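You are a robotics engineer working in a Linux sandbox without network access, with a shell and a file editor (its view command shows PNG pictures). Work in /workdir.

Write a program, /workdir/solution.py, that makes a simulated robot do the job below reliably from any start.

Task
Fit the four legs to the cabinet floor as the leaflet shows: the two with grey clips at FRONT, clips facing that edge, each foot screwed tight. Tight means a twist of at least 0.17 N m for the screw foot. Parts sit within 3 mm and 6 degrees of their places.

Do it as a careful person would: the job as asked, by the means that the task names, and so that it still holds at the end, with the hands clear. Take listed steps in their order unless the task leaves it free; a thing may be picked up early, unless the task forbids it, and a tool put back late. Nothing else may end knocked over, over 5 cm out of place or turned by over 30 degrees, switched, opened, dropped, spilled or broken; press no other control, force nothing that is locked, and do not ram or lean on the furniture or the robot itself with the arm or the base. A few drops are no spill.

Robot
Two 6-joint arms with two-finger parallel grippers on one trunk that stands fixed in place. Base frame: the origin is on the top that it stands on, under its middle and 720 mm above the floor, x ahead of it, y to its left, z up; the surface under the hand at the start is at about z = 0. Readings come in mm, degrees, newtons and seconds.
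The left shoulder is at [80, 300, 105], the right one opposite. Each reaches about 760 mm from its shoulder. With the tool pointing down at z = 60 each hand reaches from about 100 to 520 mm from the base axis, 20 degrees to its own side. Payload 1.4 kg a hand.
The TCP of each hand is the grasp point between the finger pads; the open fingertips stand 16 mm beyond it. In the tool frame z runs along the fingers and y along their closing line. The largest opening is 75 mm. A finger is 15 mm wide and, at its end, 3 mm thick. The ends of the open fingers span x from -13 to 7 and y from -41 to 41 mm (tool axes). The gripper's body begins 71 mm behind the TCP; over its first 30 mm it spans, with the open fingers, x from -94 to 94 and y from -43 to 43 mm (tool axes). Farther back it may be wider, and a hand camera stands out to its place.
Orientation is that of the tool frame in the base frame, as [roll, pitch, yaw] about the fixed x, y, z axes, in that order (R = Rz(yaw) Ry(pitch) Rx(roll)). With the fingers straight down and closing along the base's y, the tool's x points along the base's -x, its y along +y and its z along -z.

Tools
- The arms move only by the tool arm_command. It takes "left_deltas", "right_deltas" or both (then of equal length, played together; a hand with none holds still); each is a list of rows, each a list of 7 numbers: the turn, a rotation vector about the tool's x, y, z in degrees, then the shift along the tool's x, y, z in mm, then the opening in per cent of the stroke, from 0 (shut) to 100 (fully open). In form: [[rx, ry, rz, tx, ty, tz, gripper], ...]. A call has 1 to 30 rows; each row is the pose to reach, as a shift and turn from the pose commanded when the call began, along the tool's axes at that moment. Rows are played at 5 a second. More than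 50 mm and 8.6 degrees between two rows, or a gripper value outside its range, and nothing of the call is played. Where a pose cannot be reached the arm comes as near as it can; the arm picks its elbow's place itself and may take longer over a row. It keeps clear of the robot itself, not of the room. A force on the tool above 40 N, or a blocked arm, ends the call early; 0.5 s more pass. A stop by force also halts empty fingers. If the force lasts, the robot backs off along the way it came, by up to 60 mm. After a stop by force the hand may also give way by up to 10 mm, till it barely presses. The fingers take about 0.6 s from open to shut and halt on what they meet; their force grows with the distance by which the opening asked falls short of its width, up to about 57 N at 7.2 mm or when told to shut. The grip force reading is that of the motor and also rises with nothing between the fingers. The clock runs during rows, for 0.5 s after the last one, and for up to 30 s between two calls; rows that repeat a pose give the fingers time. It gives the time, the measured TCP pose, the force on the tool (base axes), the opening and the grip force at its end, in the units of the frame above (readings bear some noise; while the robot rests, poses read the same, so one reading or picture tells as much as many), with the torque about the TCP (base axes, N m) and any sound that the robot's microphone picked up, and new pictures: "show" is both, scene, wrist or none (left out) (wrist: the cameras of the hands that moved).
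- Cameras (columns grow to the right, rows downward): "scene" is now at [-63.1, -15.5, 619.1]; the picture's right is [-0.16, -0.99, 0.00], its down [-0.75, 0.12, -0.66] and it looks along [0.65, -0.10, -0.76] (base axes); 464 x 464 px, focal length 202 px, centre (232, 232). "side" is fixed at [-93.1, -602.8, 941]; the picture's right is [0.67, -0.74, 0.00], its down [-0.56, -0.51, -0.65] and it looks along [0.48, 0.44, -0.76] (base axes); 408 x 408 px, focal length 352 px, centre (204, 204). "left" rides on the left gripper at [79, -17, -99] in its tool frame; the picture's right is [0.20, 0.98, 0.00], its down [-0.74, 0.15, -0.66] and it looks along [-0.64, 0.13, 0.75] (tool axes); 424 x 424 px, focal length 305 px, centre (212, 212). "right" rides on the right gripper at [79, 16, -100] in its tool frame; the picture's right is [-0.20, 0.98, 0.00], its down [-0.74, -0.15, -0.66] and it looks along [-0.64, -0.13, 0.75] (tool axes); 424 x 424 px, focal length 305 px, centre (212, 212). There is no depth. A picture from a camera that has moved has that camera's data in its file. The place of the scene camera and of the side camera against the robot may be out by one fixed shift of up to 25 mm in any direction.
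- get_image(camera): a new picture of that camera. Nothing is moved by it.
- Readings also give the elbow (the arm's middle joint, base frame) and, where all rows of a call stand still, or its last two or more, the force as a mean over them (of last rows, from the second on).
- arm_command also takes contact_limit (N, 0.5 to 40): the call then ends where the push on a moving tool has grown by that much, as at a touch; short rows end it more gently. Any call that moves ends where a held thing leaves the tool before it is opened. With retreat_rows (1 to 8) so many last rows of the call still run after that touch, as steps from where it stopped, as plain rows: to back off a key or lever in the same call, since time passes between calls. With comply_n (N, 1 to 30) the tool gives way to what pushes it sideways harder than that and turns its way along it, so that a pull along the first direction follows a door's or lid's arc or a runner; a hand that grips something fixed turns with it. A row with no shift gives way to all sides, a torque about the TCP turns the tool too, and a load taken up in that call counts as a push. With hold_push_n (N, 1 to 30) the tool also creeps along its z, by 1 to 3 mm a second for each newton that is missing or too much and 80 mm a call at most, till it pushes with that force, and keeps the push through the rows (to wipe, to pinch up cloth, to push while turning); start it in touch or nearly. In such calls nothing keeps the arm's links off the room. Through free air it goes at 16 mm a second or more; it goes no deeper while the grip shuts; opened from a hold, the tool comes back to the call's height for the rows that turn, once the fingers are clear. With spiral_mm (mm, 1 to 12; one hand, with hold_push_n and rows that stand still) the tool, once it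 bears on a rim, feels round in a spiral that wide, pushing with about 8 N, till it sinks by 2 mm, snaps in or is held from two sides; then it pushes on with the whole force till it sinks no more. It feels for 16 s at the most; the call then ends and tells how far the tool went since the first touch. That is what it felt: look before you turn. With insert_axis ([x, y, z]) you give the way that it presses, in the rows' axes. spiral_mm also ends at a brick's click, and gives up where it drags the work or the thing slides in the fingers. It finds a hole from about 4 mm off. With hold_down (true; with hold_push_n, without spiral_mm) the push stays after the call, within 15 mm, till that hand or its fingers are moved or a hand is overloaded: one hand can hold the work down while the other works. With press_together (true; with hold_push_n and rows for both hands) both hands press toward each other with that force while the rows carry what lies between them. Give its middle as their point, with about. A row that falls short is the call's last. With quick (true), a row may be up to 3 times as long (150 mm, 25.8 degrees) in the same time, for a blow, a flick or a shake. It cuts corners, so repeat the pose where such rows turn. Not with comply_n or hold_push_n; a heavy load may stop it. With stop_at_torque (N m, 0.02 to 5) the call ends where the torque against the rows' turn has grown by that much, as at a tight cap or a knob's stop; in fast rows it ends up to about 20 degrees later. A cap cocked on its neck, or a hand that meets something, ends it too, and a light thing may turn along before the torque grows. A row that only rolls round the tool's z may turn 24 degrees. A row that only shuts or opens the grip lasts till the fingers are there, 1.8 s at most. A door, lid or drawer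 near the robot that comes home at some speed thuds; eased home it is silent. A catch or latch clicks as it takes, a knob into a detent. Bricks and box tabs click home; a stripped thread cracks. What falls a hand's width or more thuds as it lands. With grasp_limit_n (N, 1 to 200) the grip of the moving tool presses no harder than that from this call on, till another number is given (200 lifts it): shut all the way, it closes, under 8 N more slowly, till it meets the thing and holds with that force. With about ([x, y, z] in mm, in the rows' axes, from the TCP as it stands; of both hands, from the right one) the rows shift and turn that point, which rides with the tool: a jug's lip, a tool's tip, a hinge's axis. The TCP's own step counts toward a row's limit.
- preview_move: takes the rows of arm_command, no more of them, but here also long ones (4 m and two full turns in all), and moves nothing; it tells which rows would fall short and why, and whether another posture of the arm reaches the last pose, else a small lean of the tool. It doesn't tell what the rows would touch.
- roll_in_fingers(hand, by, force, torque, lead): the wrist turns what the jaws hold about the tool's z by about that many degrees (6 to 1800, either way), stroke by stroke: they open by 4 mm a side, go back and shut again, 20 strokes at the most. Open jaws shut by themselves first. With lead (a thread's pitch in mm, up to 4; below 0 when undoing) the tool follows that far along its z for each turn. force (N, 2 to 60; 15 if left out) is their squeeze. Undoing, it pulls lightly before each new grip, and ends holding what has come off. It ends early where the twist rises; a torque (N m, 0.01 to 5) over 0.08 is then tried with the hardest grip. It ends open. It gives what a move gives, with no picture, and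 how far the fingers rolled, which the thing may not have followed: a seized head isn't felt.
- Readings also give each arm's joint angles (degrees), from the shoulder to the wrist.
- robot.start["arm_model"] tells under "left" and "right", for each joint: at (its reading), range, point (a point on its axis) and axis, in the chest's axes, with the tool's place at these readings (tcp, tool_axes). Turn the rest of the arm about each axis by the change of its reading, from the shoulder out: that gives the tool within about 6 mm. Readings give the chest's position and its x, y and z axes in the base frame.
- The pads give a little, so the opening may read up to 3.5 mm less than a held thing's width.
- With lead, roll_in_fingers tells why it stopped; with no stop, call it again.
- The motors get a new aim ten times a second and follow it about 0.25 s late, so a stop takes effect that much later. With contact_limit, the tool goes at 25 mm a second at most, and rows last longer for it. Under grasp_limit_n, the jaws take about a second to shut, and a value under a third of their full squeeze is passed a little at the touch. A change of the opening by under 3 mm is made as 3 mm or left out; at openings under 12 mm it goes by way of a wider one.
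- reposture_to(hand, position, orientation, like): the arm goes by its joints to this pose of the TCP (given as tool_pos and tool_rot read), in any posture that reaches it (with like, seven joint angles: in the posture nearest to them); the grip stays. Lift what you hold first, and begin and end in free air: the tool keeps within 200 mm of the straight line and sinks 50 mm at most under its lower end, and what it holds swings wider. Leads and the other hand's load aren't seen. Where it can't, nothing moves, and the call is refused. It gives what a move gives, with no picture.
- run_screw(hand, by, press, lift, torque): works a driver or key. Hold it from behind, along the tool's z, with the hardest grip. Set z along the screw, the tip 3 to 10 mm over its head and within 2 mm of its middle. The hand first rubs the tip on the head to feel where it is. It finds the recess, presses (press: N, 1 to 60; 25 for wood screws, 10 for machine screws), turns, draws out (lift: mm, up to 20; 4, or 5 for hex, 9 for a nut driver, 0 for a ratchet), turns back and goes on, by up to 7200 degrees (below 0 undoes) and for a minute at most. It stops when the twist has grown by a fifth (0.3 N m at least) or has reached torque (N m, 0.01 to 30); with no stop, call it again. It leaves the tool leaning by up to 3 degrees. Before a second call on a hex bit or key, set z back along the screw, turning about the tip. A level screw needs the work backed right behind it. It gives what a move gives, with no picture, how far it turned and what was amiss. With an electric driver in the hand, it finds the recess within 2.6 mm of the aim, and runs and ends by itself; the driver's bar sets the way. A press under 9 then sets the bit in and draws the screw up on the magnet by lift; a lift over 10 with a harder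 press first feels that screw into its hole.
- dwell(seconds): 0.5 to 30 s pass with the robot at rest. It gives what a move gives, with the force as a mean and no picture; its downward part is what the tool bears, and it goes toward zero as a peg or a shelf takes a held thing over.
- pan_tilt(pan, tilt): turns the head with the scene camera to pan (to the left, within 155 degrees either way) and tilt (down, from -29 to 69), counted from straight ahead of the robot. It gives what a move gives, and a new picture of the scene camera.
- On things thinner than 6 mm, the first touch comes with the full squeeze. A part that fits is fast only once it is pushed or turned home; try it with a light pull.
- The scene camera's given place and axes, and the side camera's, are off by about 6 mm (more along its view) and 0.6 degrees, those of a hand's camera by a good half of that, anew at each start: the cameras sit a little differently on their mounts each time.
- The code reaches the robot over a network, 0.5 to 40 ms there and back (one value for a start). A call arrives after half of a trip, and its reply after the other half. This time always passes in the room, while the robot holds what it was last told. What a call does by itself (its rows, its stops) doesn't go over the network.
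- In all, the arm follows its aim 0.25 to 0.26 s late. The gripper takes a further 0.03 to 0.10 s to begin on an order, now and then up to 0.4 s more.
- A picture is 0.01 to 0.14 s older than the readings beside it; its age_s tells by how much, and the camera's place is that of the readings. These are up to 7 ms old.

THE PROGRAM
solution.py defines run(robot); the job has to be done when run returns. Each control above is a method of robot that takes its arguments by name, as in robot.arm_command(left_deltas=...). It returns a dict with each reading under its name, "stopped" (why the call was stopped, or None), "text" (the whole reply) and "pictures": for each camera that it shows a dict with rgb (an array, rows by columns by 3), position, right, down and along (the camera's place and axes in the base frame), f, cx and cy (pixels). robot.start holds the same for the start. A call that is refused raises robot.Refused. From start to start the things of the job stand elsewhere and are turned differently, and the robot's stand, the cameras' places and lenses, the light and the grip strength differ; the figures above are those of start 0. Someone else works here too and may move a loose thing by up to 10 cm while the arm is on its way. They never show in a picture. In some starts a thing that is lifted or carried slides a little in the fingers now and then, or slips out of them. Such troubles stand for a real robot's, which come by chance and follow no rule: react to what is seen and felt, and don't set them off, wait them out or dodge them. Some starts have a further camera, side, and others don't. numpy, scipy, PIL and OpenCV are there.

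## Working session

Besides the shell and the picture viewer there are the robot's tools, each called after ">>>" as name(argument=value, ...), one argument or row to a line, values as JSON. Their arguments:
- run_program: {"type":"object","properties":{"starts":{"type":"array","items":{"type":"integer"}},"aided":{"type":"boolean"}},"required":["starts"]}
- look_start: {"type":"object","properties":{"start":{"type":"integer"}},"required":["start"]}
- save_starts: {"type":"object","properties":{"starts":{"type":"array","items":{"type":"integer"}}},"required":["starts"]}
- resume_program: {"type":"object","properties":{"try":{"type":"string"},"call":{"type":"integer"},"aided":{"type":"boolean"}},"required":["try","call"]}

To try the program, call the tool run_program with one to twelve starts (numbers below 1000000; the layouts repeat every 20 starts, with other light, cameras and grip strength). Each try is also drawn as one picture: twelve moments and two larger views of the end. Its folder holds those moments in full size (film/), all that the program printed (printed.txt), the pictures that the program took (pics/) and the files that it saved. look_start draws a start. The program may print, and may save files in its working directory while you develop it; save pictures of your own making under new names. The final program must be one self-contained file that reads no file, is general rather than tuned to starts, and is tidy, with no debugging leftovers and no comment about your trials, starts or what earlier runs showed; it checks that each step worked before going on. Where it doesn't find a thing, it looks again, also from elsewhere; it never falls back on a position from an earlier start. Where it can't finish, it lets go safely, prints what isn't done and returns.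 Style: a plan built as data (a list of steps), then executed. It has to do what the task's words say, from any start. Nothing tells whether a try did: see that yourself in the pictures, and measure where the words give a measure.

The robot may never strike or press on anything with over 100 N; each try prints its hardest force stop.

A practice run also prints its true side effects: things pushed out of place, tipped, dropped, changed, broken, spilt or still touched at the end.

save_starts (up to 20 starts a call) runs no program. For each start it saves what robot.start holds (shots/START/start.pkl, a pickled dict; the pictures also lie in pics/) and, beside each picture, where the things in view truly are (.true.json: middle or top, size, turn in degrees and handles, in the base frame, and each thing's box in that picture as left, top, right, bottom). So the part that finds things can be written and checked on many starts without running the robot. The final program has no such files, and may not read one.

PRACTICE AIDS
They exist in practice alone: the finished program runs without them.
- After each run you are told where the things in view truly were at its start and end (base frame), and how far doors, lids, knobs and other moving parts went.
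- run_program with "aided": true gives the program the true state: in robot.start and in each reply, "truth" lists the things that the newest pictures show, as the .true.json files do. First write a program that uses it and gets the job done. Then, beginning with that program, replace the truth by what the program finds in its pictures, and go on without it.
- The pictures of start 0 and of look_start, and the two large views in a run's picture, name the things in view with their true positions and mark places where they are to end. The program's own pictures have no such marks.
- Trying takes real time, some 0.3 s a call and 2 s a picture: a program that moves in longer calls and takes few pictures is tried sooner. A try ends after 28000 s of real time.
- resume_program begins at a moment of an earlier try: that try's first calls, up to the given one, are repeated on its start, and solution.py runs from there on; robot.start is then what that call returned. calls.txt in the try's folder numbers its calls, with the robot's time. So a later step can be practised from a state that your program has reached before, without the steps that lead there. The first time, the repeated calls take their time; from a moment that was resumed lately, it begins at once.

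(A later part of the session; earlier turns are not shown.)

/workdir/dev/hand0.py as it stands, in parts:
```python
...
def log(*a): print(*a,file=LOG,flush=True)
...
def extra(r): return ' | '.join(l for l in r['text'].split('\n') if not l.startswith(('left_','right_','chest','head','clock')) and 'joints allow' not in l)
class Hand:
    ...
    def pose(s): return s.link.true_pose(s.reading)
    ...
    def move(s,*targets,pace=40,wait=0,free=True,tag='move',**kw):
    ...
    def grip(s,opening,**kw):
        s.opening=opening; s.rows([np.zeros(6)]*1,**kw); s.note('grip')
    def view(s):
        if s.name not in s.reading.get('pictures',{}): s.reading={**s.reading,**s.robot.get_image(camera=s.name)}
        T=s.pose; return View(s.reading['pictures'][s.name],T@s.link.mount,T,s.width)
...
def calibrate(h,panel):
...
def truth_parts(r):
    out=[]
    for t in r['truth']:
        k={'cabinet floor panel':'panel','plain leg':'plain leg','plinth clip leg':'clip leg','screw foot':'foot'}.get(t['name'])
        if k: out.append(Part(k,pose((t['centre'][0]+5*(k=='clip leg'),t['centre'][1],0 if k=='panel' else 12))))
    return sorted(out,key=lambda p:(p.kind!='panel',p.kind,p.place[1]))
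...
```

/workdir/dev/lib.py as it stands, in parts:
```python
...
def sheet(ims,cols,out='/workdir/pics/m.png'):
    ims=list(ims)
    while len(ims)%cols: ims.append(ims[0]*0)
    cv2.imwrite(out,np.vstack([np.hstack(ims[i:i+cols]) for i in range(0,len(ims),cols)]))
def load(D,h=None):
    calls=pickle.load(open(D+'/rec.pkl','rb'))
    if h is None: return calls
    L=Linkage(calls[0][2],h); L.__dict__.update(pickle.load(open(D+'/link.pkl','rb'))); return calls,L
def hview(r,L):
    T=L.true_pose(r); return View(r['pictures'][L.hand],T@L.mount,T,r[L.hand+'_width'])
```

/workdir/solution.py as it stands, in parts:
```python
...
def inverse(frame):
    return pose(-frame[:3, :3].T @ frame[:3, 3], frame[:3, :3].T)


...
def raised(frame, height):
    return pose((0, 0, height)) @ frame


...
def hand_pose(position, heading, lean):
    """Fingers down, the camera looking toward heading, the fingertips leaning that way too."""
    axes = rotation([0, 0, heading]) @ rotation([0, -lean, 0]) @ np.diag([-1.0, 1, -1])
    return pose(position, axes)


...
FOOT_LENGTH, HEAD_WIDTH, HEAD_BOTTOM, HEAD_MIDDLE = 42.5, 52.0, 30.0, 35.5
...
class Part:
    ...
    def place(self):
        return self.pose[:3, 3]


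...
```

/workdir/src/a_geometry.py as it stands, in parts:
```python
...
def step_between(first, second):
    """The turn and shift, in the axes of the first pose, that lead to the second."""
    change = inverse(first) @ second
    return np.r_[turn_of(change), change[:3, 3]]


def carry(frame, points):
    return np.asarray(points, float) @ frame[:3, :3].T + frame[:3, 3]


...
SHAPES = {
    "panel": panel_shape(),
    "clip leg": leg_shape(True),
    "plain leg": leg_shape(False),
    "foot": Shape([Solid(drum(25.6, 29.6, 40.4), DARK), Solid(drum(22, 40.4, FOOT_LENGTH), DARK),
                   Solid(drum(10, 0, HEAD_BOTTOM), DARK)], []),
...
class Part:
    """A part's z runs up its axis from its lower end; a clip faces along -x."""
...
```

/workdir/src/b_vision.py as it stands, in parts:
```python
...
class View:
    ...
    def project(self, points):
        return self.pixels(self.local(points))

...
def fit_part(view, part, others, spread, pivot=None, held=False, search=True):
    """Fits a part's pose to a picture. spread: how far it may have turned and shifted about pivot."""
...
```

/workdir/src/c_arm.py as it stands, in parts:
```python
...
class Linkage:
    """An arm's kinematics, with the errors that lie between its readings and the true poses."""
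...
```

```bash
cd /workdir && grep -v "^cal" runs/008_start0/log.txt | cut -c1-330 | sed -e 's/err \[[^]]*\]//' | sed -n 11,45p
```

```text
11 cal t 25.5 at [ 200.3 -133.3  171. ]  [-0.45 -0.6  -0.12] F [-0.6, 0.0, -0.8] [-0.04, -0.05, -0.03] w 74.9 0.1  
12 move t 30.3 at [ 384.84 -256.8   180.36]  [-0.16  0.2   0.36] F [-2.1, -0.6, -0.5] [0.03, -0.02, -0.02] w 74.9 0.1  
13 move t 31.4 at [ 385.19 -256.38  149.23]  [ 0.19  0.62 -0.77] F [-1.9, -0.6, -0.4] [-0.01, -0.03, -0.01] w 74.9 0.2  
14 move t 32.8 at [ 384.65 -257.26   90.6 ]  [-0.35 -0.26  0.6 ] F [0.0, -0.5, 0.4] [0.0, 0.01, 0.01] w 74.9 0.2  
15 move t 33.7 at [ 385.27 -257.2    89.62]  [ 0.27 -0.2  -0.38] F [0.4, 0.4, -0.5] [-0.01, -0.01, -0.02] w 74.9 0.0  
16 grip t 34.8 at [ 384.98 -256.47   89.51]  F [0.4, 1.0, -0.7] [0.0, 0.04, 0.01] w 30.7 56.8  
17 move t 36.2 at [ 385.82 -255.78  199.72]  [ 0.84  0.68 -0.28] F [-1.5, 0.9, -1.5] [0.01, 0.0, -0.01] w 30.7 57.0  
18 SHOW plain leg t 37.9 at [299.67 -88.94 188.27]  [-0.31  0.53  0.77] F [-1.0, -0.9, -1.6] [0.03, 0.02, -0.02] w 30.7 56.7  
19 SIDE plain leg 0 t 40.4 at [265.65 -44.47 195.46]  [-2.02 -0.96  1.4 ] F [0.3, -1.1, -0.1] [-0.03, 0.05, -0.01] w 74.9 0.2  
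[([425.0, 108.0, 57.0], -90.0, 0, [12.0, 102.0], {}), ([301.0, -88.0, 158.0], -90.0, 0, [113.0, 203.0], {})]
20 SIDE plain leg 0 t 42.1 at [ 219.02 -122.23  217.53]  [-42.37 -59.49  12.55] F [1.3, 5.9, -0.7] [-0.51, 0.14, -0.19] w 70.6 0.1 stopped in row 6 (left hand): the force on the tool passed its limit at 50 N (the readings are from after the stop) (hand on the other arm); the commanded pose is now the me
[([425.0, 108.0, 57.0], -90.0, 0, [12.0, 102.0], {}), ([261.0, -167.0, 163.0], -74.0, 18, [112.0, 214.0], {})]
21 SHOW plain leg t 42.8 at [ 261.27 -157.3   192.54]  [-38.34 -67.66   5.03] F [-0.7, -4.4, -1.5] [0.55, -0.25, 0.43] w 30.7 57.4  right hand out of reach, approached as far as the arm can: row 1 (row 1: joint 4 at its end (1 is at the shoulder); short by 15.0 mm and 7.0 degrees) | stops so far: 1, the
22 SIDE plain leg 45 t 44.1 at [264.1  -53.57 193.01]  [ -3.57 -10.06  -1.05] F [0.3, -1.0, 0.9] [0.0, 0.0, 0.01] w 74.6 0.0  stops so far: 1, the hardest at 50 N
[([425.0, 108.0, 57.0], -90.0, 0, [12.0, 102.0], {}), ([264.0, -158.0, 161.0], -76.0, 16, [111.0, 212.0], {})]
23 SIDE plain leg 45 t 45.3 at [298.21 -23.19 180.06]  [ 36.82  39.56 -24.92] F [-2.6, 0.7, 2.6] [-0.19, -0.32, -0.17] w 74.9 1.3  left hand out of reach, approached as far as the arm can: row 3 (row 3: the arm would meet the other arm; short by 21.0 mm and 6.0 degrees) | stops so far: 1, the hardest at
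[([425.0, 108.0, 57.0], -90.0, 0, [12.0, 102.0], {}), ([269.0, -157.0, 161.0], -78.0, 15, [110.0, 211.0], {})]
24 move t 46.0 at [ 268.3  -149.12  190.46]  [-116.68  107.34   -9.54] F [3.7, -1.4, -2.9] [-0.11, 0.37, -0.28] w 30.7 57.1  right hand out of reach, approached as far as the arm can: row 1 (row 1: joint 4 at its end (1 is at the shoulder); short by 38.0 mm and 5.0 degrees) | stops so far: 1, the hardes
25 move t 46.8 at [ 268.3  -149.12  190.36]  [-116.68  107.35   60.85] F [3.6, -1.0, -2.4] [-0.11, 0.36, -0.26] w 30.7 56.6  right hand out of reach, approached as far as the arm can: row 1 (row 1: joint 4 at its end (1 is at the shoulder); short by 33.0 mm and 4.0 degrees) | stops so far: 1, the hardes
26 move t 47.5 at [ 268.3  -149.12  190.36]  [-116.68  107.35   75.85] F [3.0, -0.7, -2.5] [-0.09, 0.35, -0.24] w 30.7 57.3  right hand out of reach, approached as far as the arm can: row 1 (row 1: joint 4 at its end (1 is at the shoulder); short by 35.0 mm and 4.0 degrees) | stops so far: 1, the hardes
27 move t 48.2 at [ 268.4  -149.12  190.37]  [-116.58  107.35   75.86] F [2.9, -0.2, -2.3] [-0.16, 0.35, -0.28] w 30.7 57.1  right hand out of reach, approached as far as the arm can: row 1 (row 1: joint 4 at its end (1 is at the shoulder); short by 35.0 mm and 4.0 degrees) | stops so far: 1, the hardes
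28 move t 48.9 at [ 268.4  -149.12  190.27]  [-116.58  107.35  100.76] F [2.5, -0.4, -3.8] [-0.12, 0.36, -0.28] w 30.7 56.9  right hand out of reach, approached as far as the arm can: row 1 (row 1: joint 4 at its end (1 is at the shoulder); short by 6.0 mm and 0.0 degrees) | stops so far: 1, the hardest
29 grip t 50.1 at [ 269.79 -153.13  190.91]  F [2.5, -1.4, -1.9] [-0.14, 0.28, -0.37] w 74.6 0.0  stops so far: 1, the hardest at 50 N
30 move t 50.8 at [ 269.79 -153.13  190.91]  [-115.19  103.34   10.91] F [3.2, -2.8, -2.3] [-0.12, 0.3, -0.36] w 74.6 0.1  right hand out of reach, approached as far as the arm can: row 1 (row 1: joint 4 at its end (1 is at the shoulder); short by 38.0 mm and 5.0 degrees) | stops so far: 1, the hardest 
31 move t 51.5 at [ 269.79 -153.13  190.91]  [ -0.21 103.87  10.91] F [4.6, -3.1, -1.6] [-0.12, 0.28, -0.35] w 74.6 0.1  right hand out of reach, approached as far as the arm can: row 1 (row 1: joint 4 at its end (1 is at the shoulder); short by 33.0 mm and 7.0 degrees) | stops so far: 1, the hardest at
32 move t 52.8 at [ 263.05 -252.35  151.97]  [-6.95  4.65  1.97] F [0.9, 0.9, 0.1] [0.01, -0.05, -0.01] w 74.9 0.1  stops so far: 1, the hardest at 50 N
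33 move t 54.2 at [ 269.76 -255.78   89.99]  [-0.24  1.22 -0.01] F [0.1, -0.2, 0.3] [0.0, 0.02, -0.03] w 74.9 0.1  stops so far: 1, the hardest at 50 N
34 move t 55.1 at [ 270.29 -258.08   89.63]  [ 0.29 -1.08 -0.37] F [-0.7, -0.3, 0.1] [-0.01, -0.01, 0.03] w 74.9 0.0  stops so far: 1, the hardest at 50 N
35 grip t 56.2 at [ 270.08 -257.96   89.79]  F [0.9, -0.4, -0.1] [-0.02, 0.01, -0.05] w 30.7 56.6  stops so far: 1, the hardest at 50 N
36 move t 57.5 at [ 270.46 -259.04  199.76]  [ 0.39 -1.08 -0.24] F [-1.1, -0.1, -1.3] [-0.02, 0.0, -0.04] w 30.7 56.1  stops so far: 1, the hardest at 50 N
37 SHOW clip leg t 59.3 at [ 293.56 -114.97  186.76]  [ -6.52 -24.01  -1.02] F [2.4, -11.2, -1.0] [0.89, 0.21, 0.01] w 30.7 57.1  stops so far: 1, the hardest at 50 N
38 SIDE clip leg 0 t 60.6 at [273.64 -56.22 201.44]  [  5.97 -12.7    7.38] F [0.4, -0.3, -0.1] [0.05, -0.02, -0.04] w 74.6 0.1  stops so far: 1, the hardest at 50 N
[([345.0, 108.0, 57.0], -90.0, 0, [12.0, 102.0], {}), ([296.0, -96.0, 155.0], -90.0, 1, [110.0, 201.0], {})]
39 SIDE clip leg 0 t 62.0 at [234.99 -80.1  226.68]  [-26.4  -17.36  21.7 ] F [1.4, 8.7, -1.3] [-0.4, 0.07, -0.23] w 73.9 0.0  stops so far: 1, the hardest at 50 N
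[([345.0, 108.0, 57.0], -90.0, 0, [12.0, 102.0], {}), ([282.0, -114.0, 155.0], -86.0, 6, [107.0, 202.0], {})]
```

View /workdir/runs/008_start0/film.png

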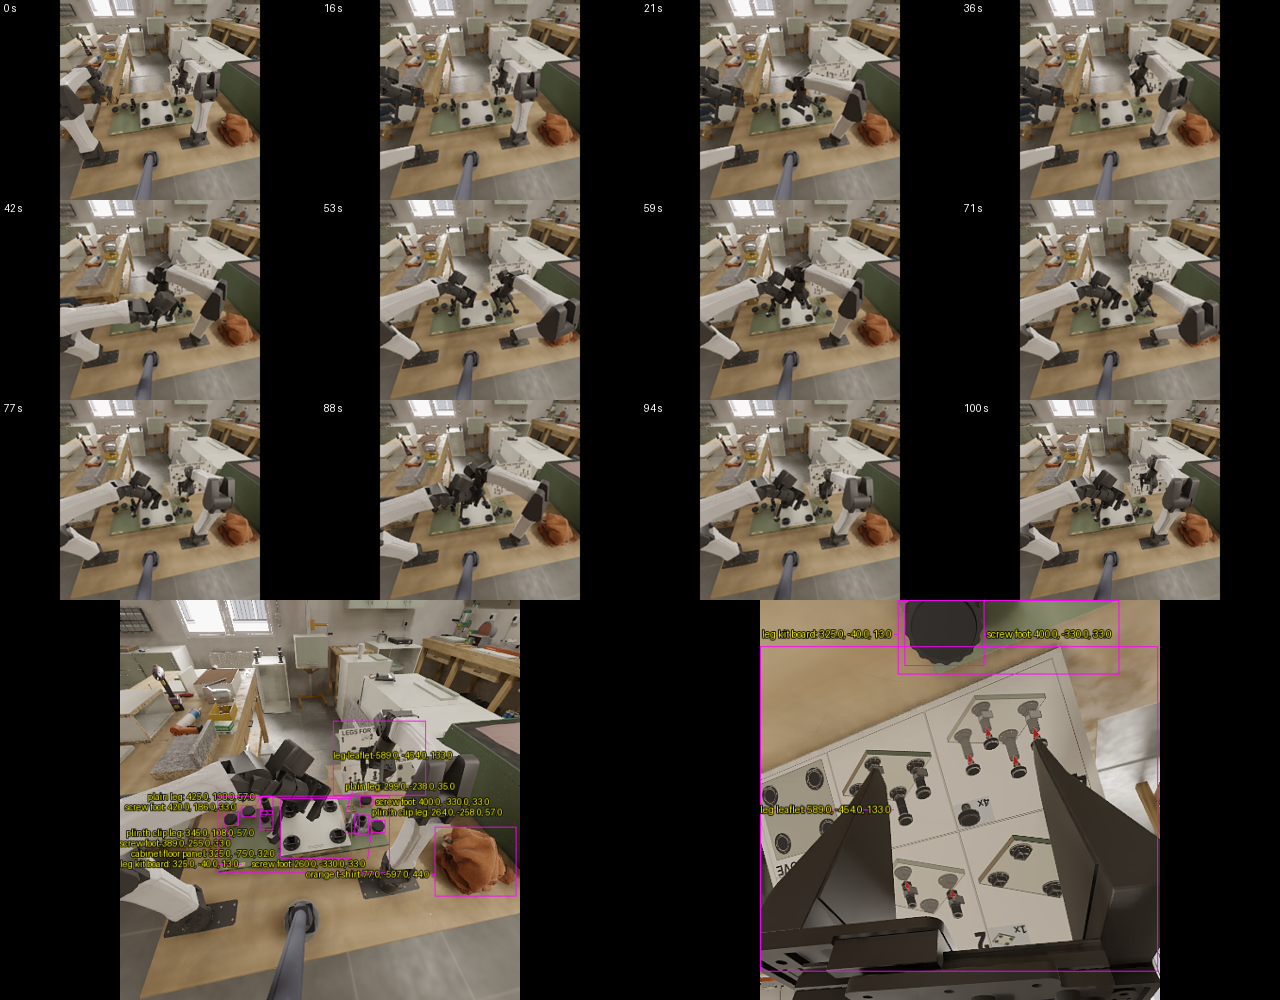

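```bash
cd /workdir && grep -A1 -E "SIDE" runs/008_start0/log.txt | cut -c1-200 | sed -e 's/err \[[^]]*\]//' | tail -22 | cut -c1-180; cat > dev/t3.py <<'E'
from lib import *
calls=load('/workdir/runs/008_start0')
ims=[]
for i,(n,kw,r) in enumerate(calls):
    if i>18 and 'left' in r.get('pictures',{}):
        im=(255*(r['pictures']['left']['rgb'][:,:,::-1]/255.)**.55).astype(np.uint8).copy(); cv2.putText(im,str(i),(5,20),0,.7,(0,0,255),2); ims.append(cv2.resize(im,None,fx=.8,fy=.8))
sheet(ims,4)
E
cd dev && python t3.py
```

```text
23 SIDE plain leg 45 t 45.3 at [298.21 -23.19 180.06]  [ 36.82  39.56 -24.92] F [-2.6, 0.7, 2.6] [-0.19, -0.32, -0.17] w 74.9 1.3  left hand out of reach, approached as far a
[([425.0, 108.0, 57.0], -90.0, 0, [12.0, 102.0], {}), ([269.0, -157.0, 161.0], -78.0, 15, [110.0, 211.0], {})]
--
38 SIDE clip leg 0 t 60.6 at [273.64 -56.22 201.44]  [  5.97 -12.7    7.38] F [0.4, -0.3, -0.1] [0.05, -0.02, -0.04] w 74.6 0.1  stops so far: 1, the hardest at 50 N
[([345.0, 108.0, 57.0], -90.0, 0, [12.0, 102.0], {}), ([296.0, -96.0, 155.0], -90.0, 1, [110.0, 201.0], {})]
39 SIDE clip leg 0 t 62.0 at [234.99 -80.1  226.68]  [-26.4  -17.36  21.7 ] F [1.4, 8.7, -1.3] [-0.4, 0.07, -0.23] w 73.9 0.0  stops so far: 1, the hardest at 50 N
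[([345.0, 108.0, 57.0], -90.0, 0, [12.0, 102.0], {}), ([282.0, -114.0, 155.0], -86.0, 6, [107.0, 202.0], {})]
--
41 SIDE clip leg 45 t 65.2 at [260.15 -61.76 209.38]  [ -7.52 -18.24  15.33] F [-12.8, 1.1, 7.2] [0.05, -1.33, 0.44] w 73.7 0.0  stops so far: 1, the hardest at 50 N
[([345.0, 108.0, 57.0], -90.0, 0, [12.0, 102.0], {}), ([339.0, -82.0, 157.0], -53.0, 9, [109.0, 206.0], {})]
42 SIDE clip leg 45 t 66.4 at [271.96 -55.44 199.45]  [10.58  7.3  -5.52] F [-6.5, 2.5, 2.5] [-0.16, -0.65, 0.16] w 74.2 0.0 stopped in row 4 (left hand): the force on the to
[([345.0, 108.0, 57.0], -90.0, 0, [12.0, 102.0], {}), ([375.0, -107.0, 155.0], -62.0, 16, [103.0, 206.0], {})]
--
57 SIDE foot 0 t 85.5 at [275.04 -39.34 210.65]  [ 7.37  4.17 -7.41] F [-1.1, 6.2, 0.2] [-0.57, -0.2, -0.45] w 74.4 0.0  stops so far: 2, the hardest at 50 N
[([420.0, 186.0, 33.0], -90.0, 0, [12.0, 55.0], {}), ([303.0, -115.0, 182.0], -87.0, 7, [158.0, 206.0], {}), ([389.0, 255.0, 33.0], -90.0, 0, [12.0, 55.0], {}), ([260.0, -330.0, 33
58 SIDE foot 0 t 86.4 at [273.14 -35.56 222.18]  [11.75 27.18 -6.8 ] F [-3.2, 12.1, 0.5] [-0.82, -0.25, -0.62] w 73.9 0.1  left hand out of reach, approached as far as the ar
[([420.0, 186.0, 33.0], -90.0, 0, [12.0, 55.0], {}), ([302.0, -118.0, 182.0], -87.0, 7, [157.0, 206.0], {}), ([389.0, 255.0, 33.0], -90.0, 0, [12.0, 55.0], {}), ([260.0, -330.0, 33
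--
60 SIDE foot 45 t 89.7 at [270.11 -46.95 220.68]  [ 2.44 -3.44  2.62] F [-1.7, 1.7, 2.5] [-0.11, -0.14, 0.14] w 74.6 0.2  stops so far: 2, the hardest at 50 N
[([420.0, 186.0, 33.0], -90.0, 0, [12.0, 55.0], {}), ([312.0, -78.0, 183.0], -50.0, 4, [160.0, 206.0], {}), ([389.0, 255.0, 33.0], -90.0, 0, [12.0, 55.0], {}), ([260.0, -330.0, 33.
61 SIDE foot 45 t 90.8 at [254.92 -46.13 217.16]  [ -6.47  16.61 -11.81] F [-0.9, 7.3, 0.0] [-0.34, -0.12, 0.23] w 74.9 1.4  stops so far: 2, the hardest at 50 N
[([420.0, 186.0, 33.0], -90.0, 0, [12.0, 55.0], {}), ([307.0, -82.0, 182.0], -49.0, 2, [159.0, 204.0], {}), ([389.0, 255.0, 33.0], -90.0, 0, [12.0, 55.0], {}), ([260.0, -330.0, 33.
```

View /workdir/pics/m.png

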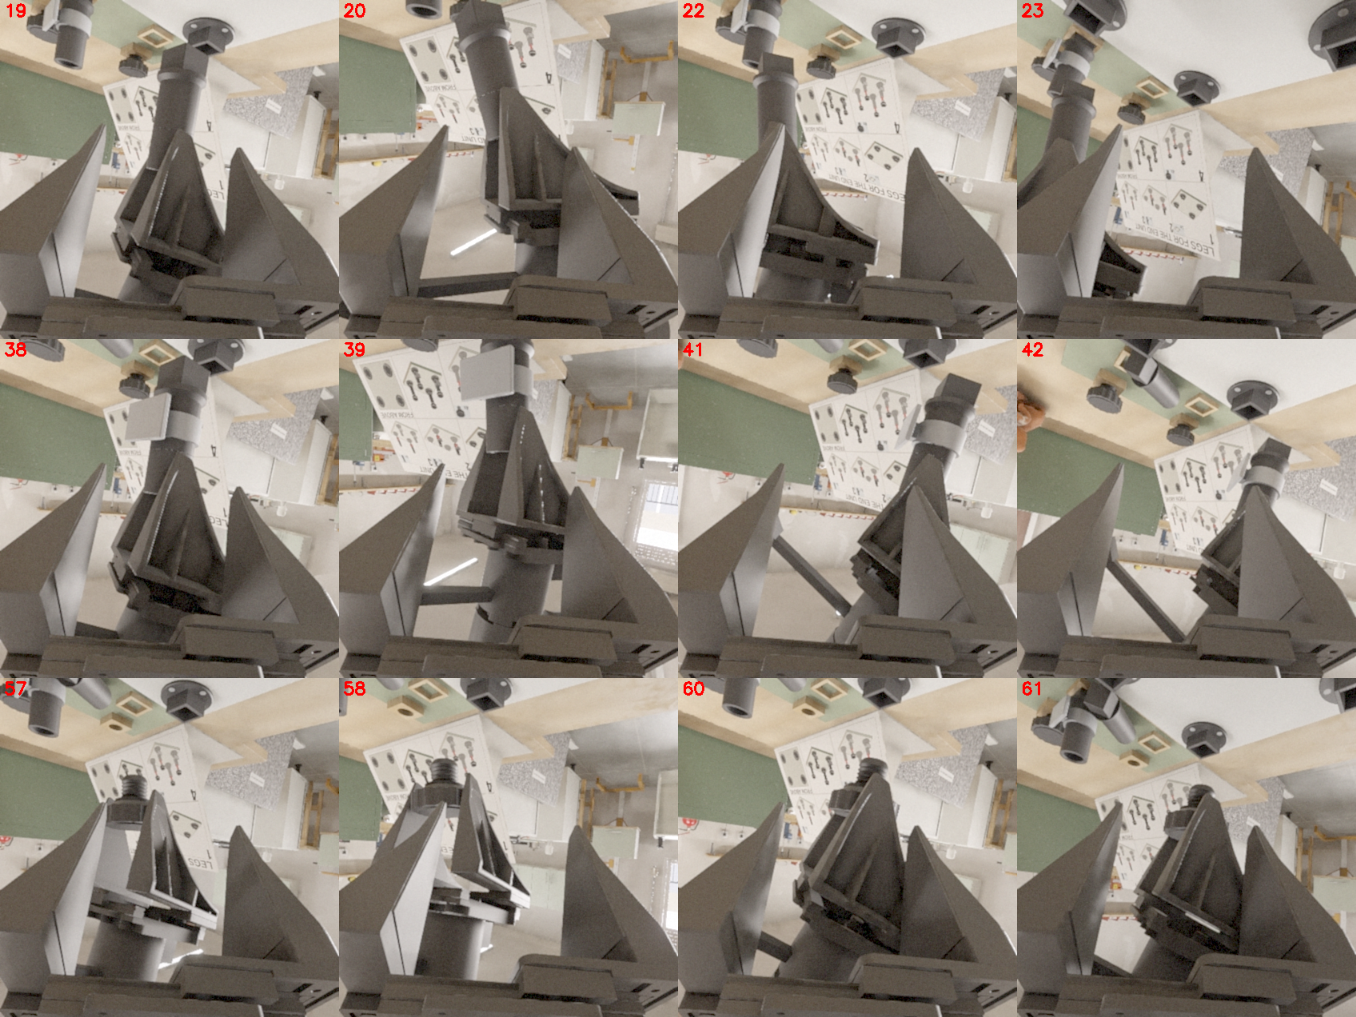

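```bash
cd /workdir && cat > dev/t3.py <<'E'
from lib import *
D='/workdir/runs/008_start0'
calls,L=load(D,'right'); LL=Linkage(calls[0][2],'left'); LL.__dict__.update(pickle.load(open(D+'/linkl.pkl','rb')))
def wire(view,part,crop,k=4,gamma=.55):
    im=(255*(view.rgb[:,:,::-1]/255.)**gamma).astype(np.uint8); x0,y0,x1,y1=crop
    im=cv2.copyMakeBorder(im,100,100,100,100,0)
    im=cv2.resize(im[y0+100:y1+100,x0+100:x1+100],None,fx=k,fy=k,interpolation=cv2.INTER_CUBIC); raw=im.copy()
    for s in SHAPES[part.kind].solids:
        p=view.project(carry(part.pose,s.corners)); hull=cv2.convexHull(((p+.5-[x0,y0])*k*16-8).astype(np.int32)); cv2.polylines(im,[hull],True,(0,255,0),1,cv2.LINE_AA,4)
    return raw,im
ims=[]
for i,kind,c,ti in((19,'plain leg',(301,-88,113),0),(38,'clip leg',(300.5,-96,110),0),(57,'foot',(303,-115,160),0)):
    v=hview(calls[i][2],LL); p=Part(kind,pose(c))
    f=fit_part(v,p,[],[3,3,3,2,2,2],p.pose@pose((0,0,30))); print(f.support,f.count,step_between(p.pose,f.pose)); p.pose=f.pose
    c=v.project(carry(p.pose,[0,0,30])).astype(int); ims+=wire(v,p,(c[0]-55,c[1]-65,c[0]+55,c[1]+55))
sheet(ims[0::2]+ims[1::2],3)
E
cd dev && python t3.py
```

```text
0.6503732648946471 118 [-1.91 -2.06 -0.54  4.22 -2.72 -0.31]
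0.5999144812967825 183 [-2.66 -1.73 -0.04  4.11 -3.27  0.61]
0.5454545454545454 66 [-3.22  0.84 -0.09 -0.87 -2.13  2.93]
```

View /workdir/pics/m.png

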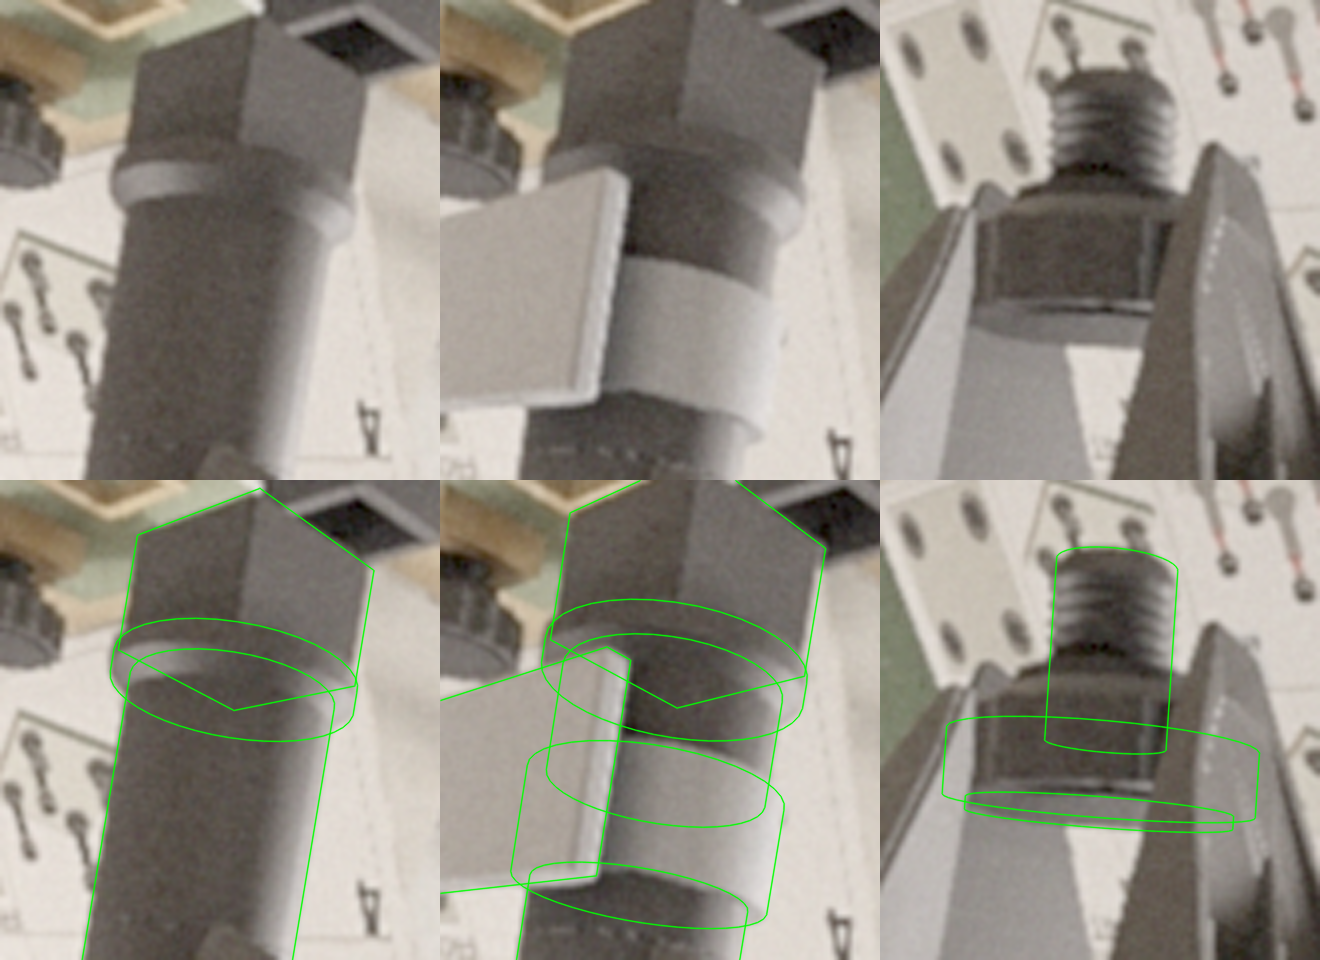

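```bash
cd /workdir && cat >> dev/lib.py <<'E'

def wire(view,part,crop,k=4,gamma=.55):
    im=(255*(view.rgb[:,:,::-1]/255.)**gamma).astype(np.uint8); x0,y0,x1,y1=crop
    im=cv2.copyMakeBorder(im,200,200,200,200,0)
    im=cv2.resize(im[y0+200:y1+200,x0+200:x1+200],None,fx=k,fy=k,interpolation=cv2.INTER_CUBIC); raw=im.copy()
    for s in SHAPES[part.kind].solids:
        p=view.project(carry(part.pose,s.corners)); hull=cv2.convexHull(((p+.5-[x0,y0])*k*16-8).astype(np.int32)); cv2.polylines(im,[hull],True,(0,255,0),1,cv2.LINE_AA,4)
    return raw,im
E
cat > dev/t3.py <<'E'
from lib import *
ims=[]
for D,i,c in(('005',12,(260,-330,12)),('005',17,(279,-95,135.3)),('005',19,(250,-166,128)),('007',133,(243,-163,103))):
    calls,L=load(f'/workdir/runs/{D}_start0','right')
    v=hview(calls[i][2],L); p=Part('foot',pose(c))
    c=v.project(carry(p.pose,[0,0,25])).astype(int); ims+=wire(v,p,(c[0]-80,c[1]-80,c[0]+80,c[1]+80),2.2)
sheet(ims[0::2]+ims[1::2],4)
E
cd dev && python t3.py
```

```text
(no output)
```

View /workdir/pics/m.png

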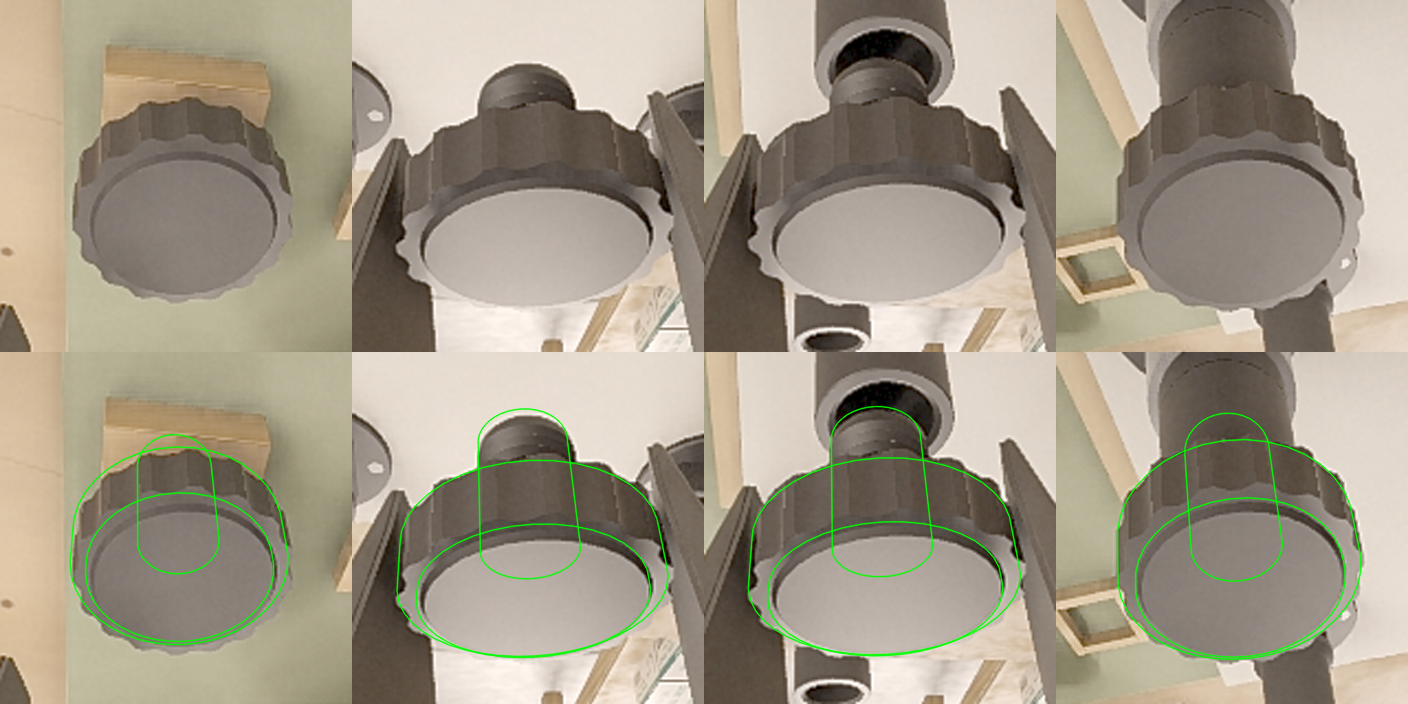

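```bash
cd /workdir && cat > dev/ex7.py <<'E'
NAMES={'cabinet floor panel':'panel','plain leg':'plain leg','plinth clip leg':'clip leg','screw foot':'foot'}
def nearest(r,kind,p):
    c=[t for t in r['truth'] if NAMES.get(t['name'])==kind]
    return min(c,key=lambda t:np.linalg.norm(np.array(t['centre'])-p)) if c else None
def brief(t): return t and (t['centre'],t['yaw'],t['tilt'])
def go(robot):
    parts=truth_parts(robot.start); panel=parts[0]
    log('START',[(p.kind,p.place[:2]) for p in parts])
    hands={n:Hand(robot,n) for n in('left','right')}; side={'left':1,'right':-1}
    def use(n):
        h=hands[n]; h.reading={**robot.calls[-1][2],'pictures':{}}; return h
    def park(h): h.move(raised(h.pose,10),hand_pose((300,300*side[h.name],230),0,30),tag='park')
    for n in hands:
        h=use(n); calibrate(h,panel); park(h)
        pickle.dump(h.link.__dict__,open(f'link{n}.pkl','wb'))
    r=robot.get_image(camera='scene'); parts=truth_parts(r); log('AFTER',[(p.kind,p.place[:2]) for p in parts])
    for kind,sx,n in[(k,x,n) for k,x in(('clip leg',-75),('plain leg',75),('foot',75),('foot',-75)) for n in hands]:
        h=use(n); s=side[n]; foot=kind=='foot'
        seat=panel.pose@pose((sx,90*s,115 if foot else 33))
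        p=min([p for p in parts if p.kind==kind and (p.place[1]-panel.place[1])*s>0],key=lambda p:np.linalg.norm(p.place-seat[:3,3])); parts.remove(p)
        mid=np.array([-5*(kind=='clip leg'),0,21.5 if foot else 45])
        G=hand_pose((0,0,HEAD_MIDDLE),-20*s,25)@pose((3,0,1)) if foot else hand_pose((0,0,73),-20*s,20)
        h.move(raised(p.pose@G,130 if foot else 85)); h.move(raised(p.pose@G,50),show='wrist',wait=1)
        t=nearest(h.reading,kind,p.place+mid); d=t and np.array(t['centre'])-p.place-mid
        if t is None or np.linalg.norm(d)>3:
            log('EVENT moved',kind,p.place,brief(t)); r=robot.get_image(camera='scene'); log([(t['name'],brief(t)) for t in r['truth']]); park(h); continue
        T=p.pose@G; h.move(T,pace=25,wait=1); h.move(T,wait=1); h.grip(0)
        if not 28<h.width<54: log('EVENT nogrip',kind); r=robot.get_image(camera='scene'); log([(t['name'],brief(t)) for t in r['truth']]); h.grip(100); h.move(raised(T,100)); park(h); continue
        hold=inverse(h.pose)@p.pose; T=h.pose; lost=False
        up=seat[2,3]+(20 if foot else 30)-12
        for tag,Ts in(('lift',[raised(T,30),raised(T,up)]),('carry',[raised(seat,up+12-seat[2,3])@inverse(hold)])):
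            h.move(*Ts,show='wrist',wait=1,tag=tag)
            e=carry(h.pose@hold,mid); t=nearest(h.reading,kind,e)
            if h.reading['stopped'] or h.width<25 or t is None or np.linalg.norm(t['centre']-e)>3 or t['tilt']>2:
                log('EVENT',tag,kind,'expected',e,brief(t),'w',h.width,h.reading['stopped'],extra(h.reading))
                if h.width<25 or h.reading['stopped']:
                    robot.dwell(seconds=2); r=robot.get_image(camera='scene'); log('EVENT lost',[(brief(t)) for t in r['truth'] if NAMES.get(t['name'])==kind]); lost=True; break
        if lost: h.grip(100); park(h); continue
        T=seat@inverse(hold); h.move(raised(T,12 if foot else 22),wait=1); h.move(raised(T,12 if foot else 22),wait=1); h.move(raised(T,-3),pace=4,free=False,wait=2,tag='down',show='wrist')
        t=nearest(h.reading,kind,seat[:3,3]+mid)
        if t is None or np.linalg.norm(t['centre']-seat[:3,3]-mid)>3: log('EVENT notin',kind,brief(t))
        h.move(h.pose,free=False); h.grip(100); h.move(raised(h.pose,30)@pose((0,0,-25))); park(h)
E
cat src/[a-c]_*.py dev/hand0.py dev/ex7.py > solution.py
```

```text
(no output)
```

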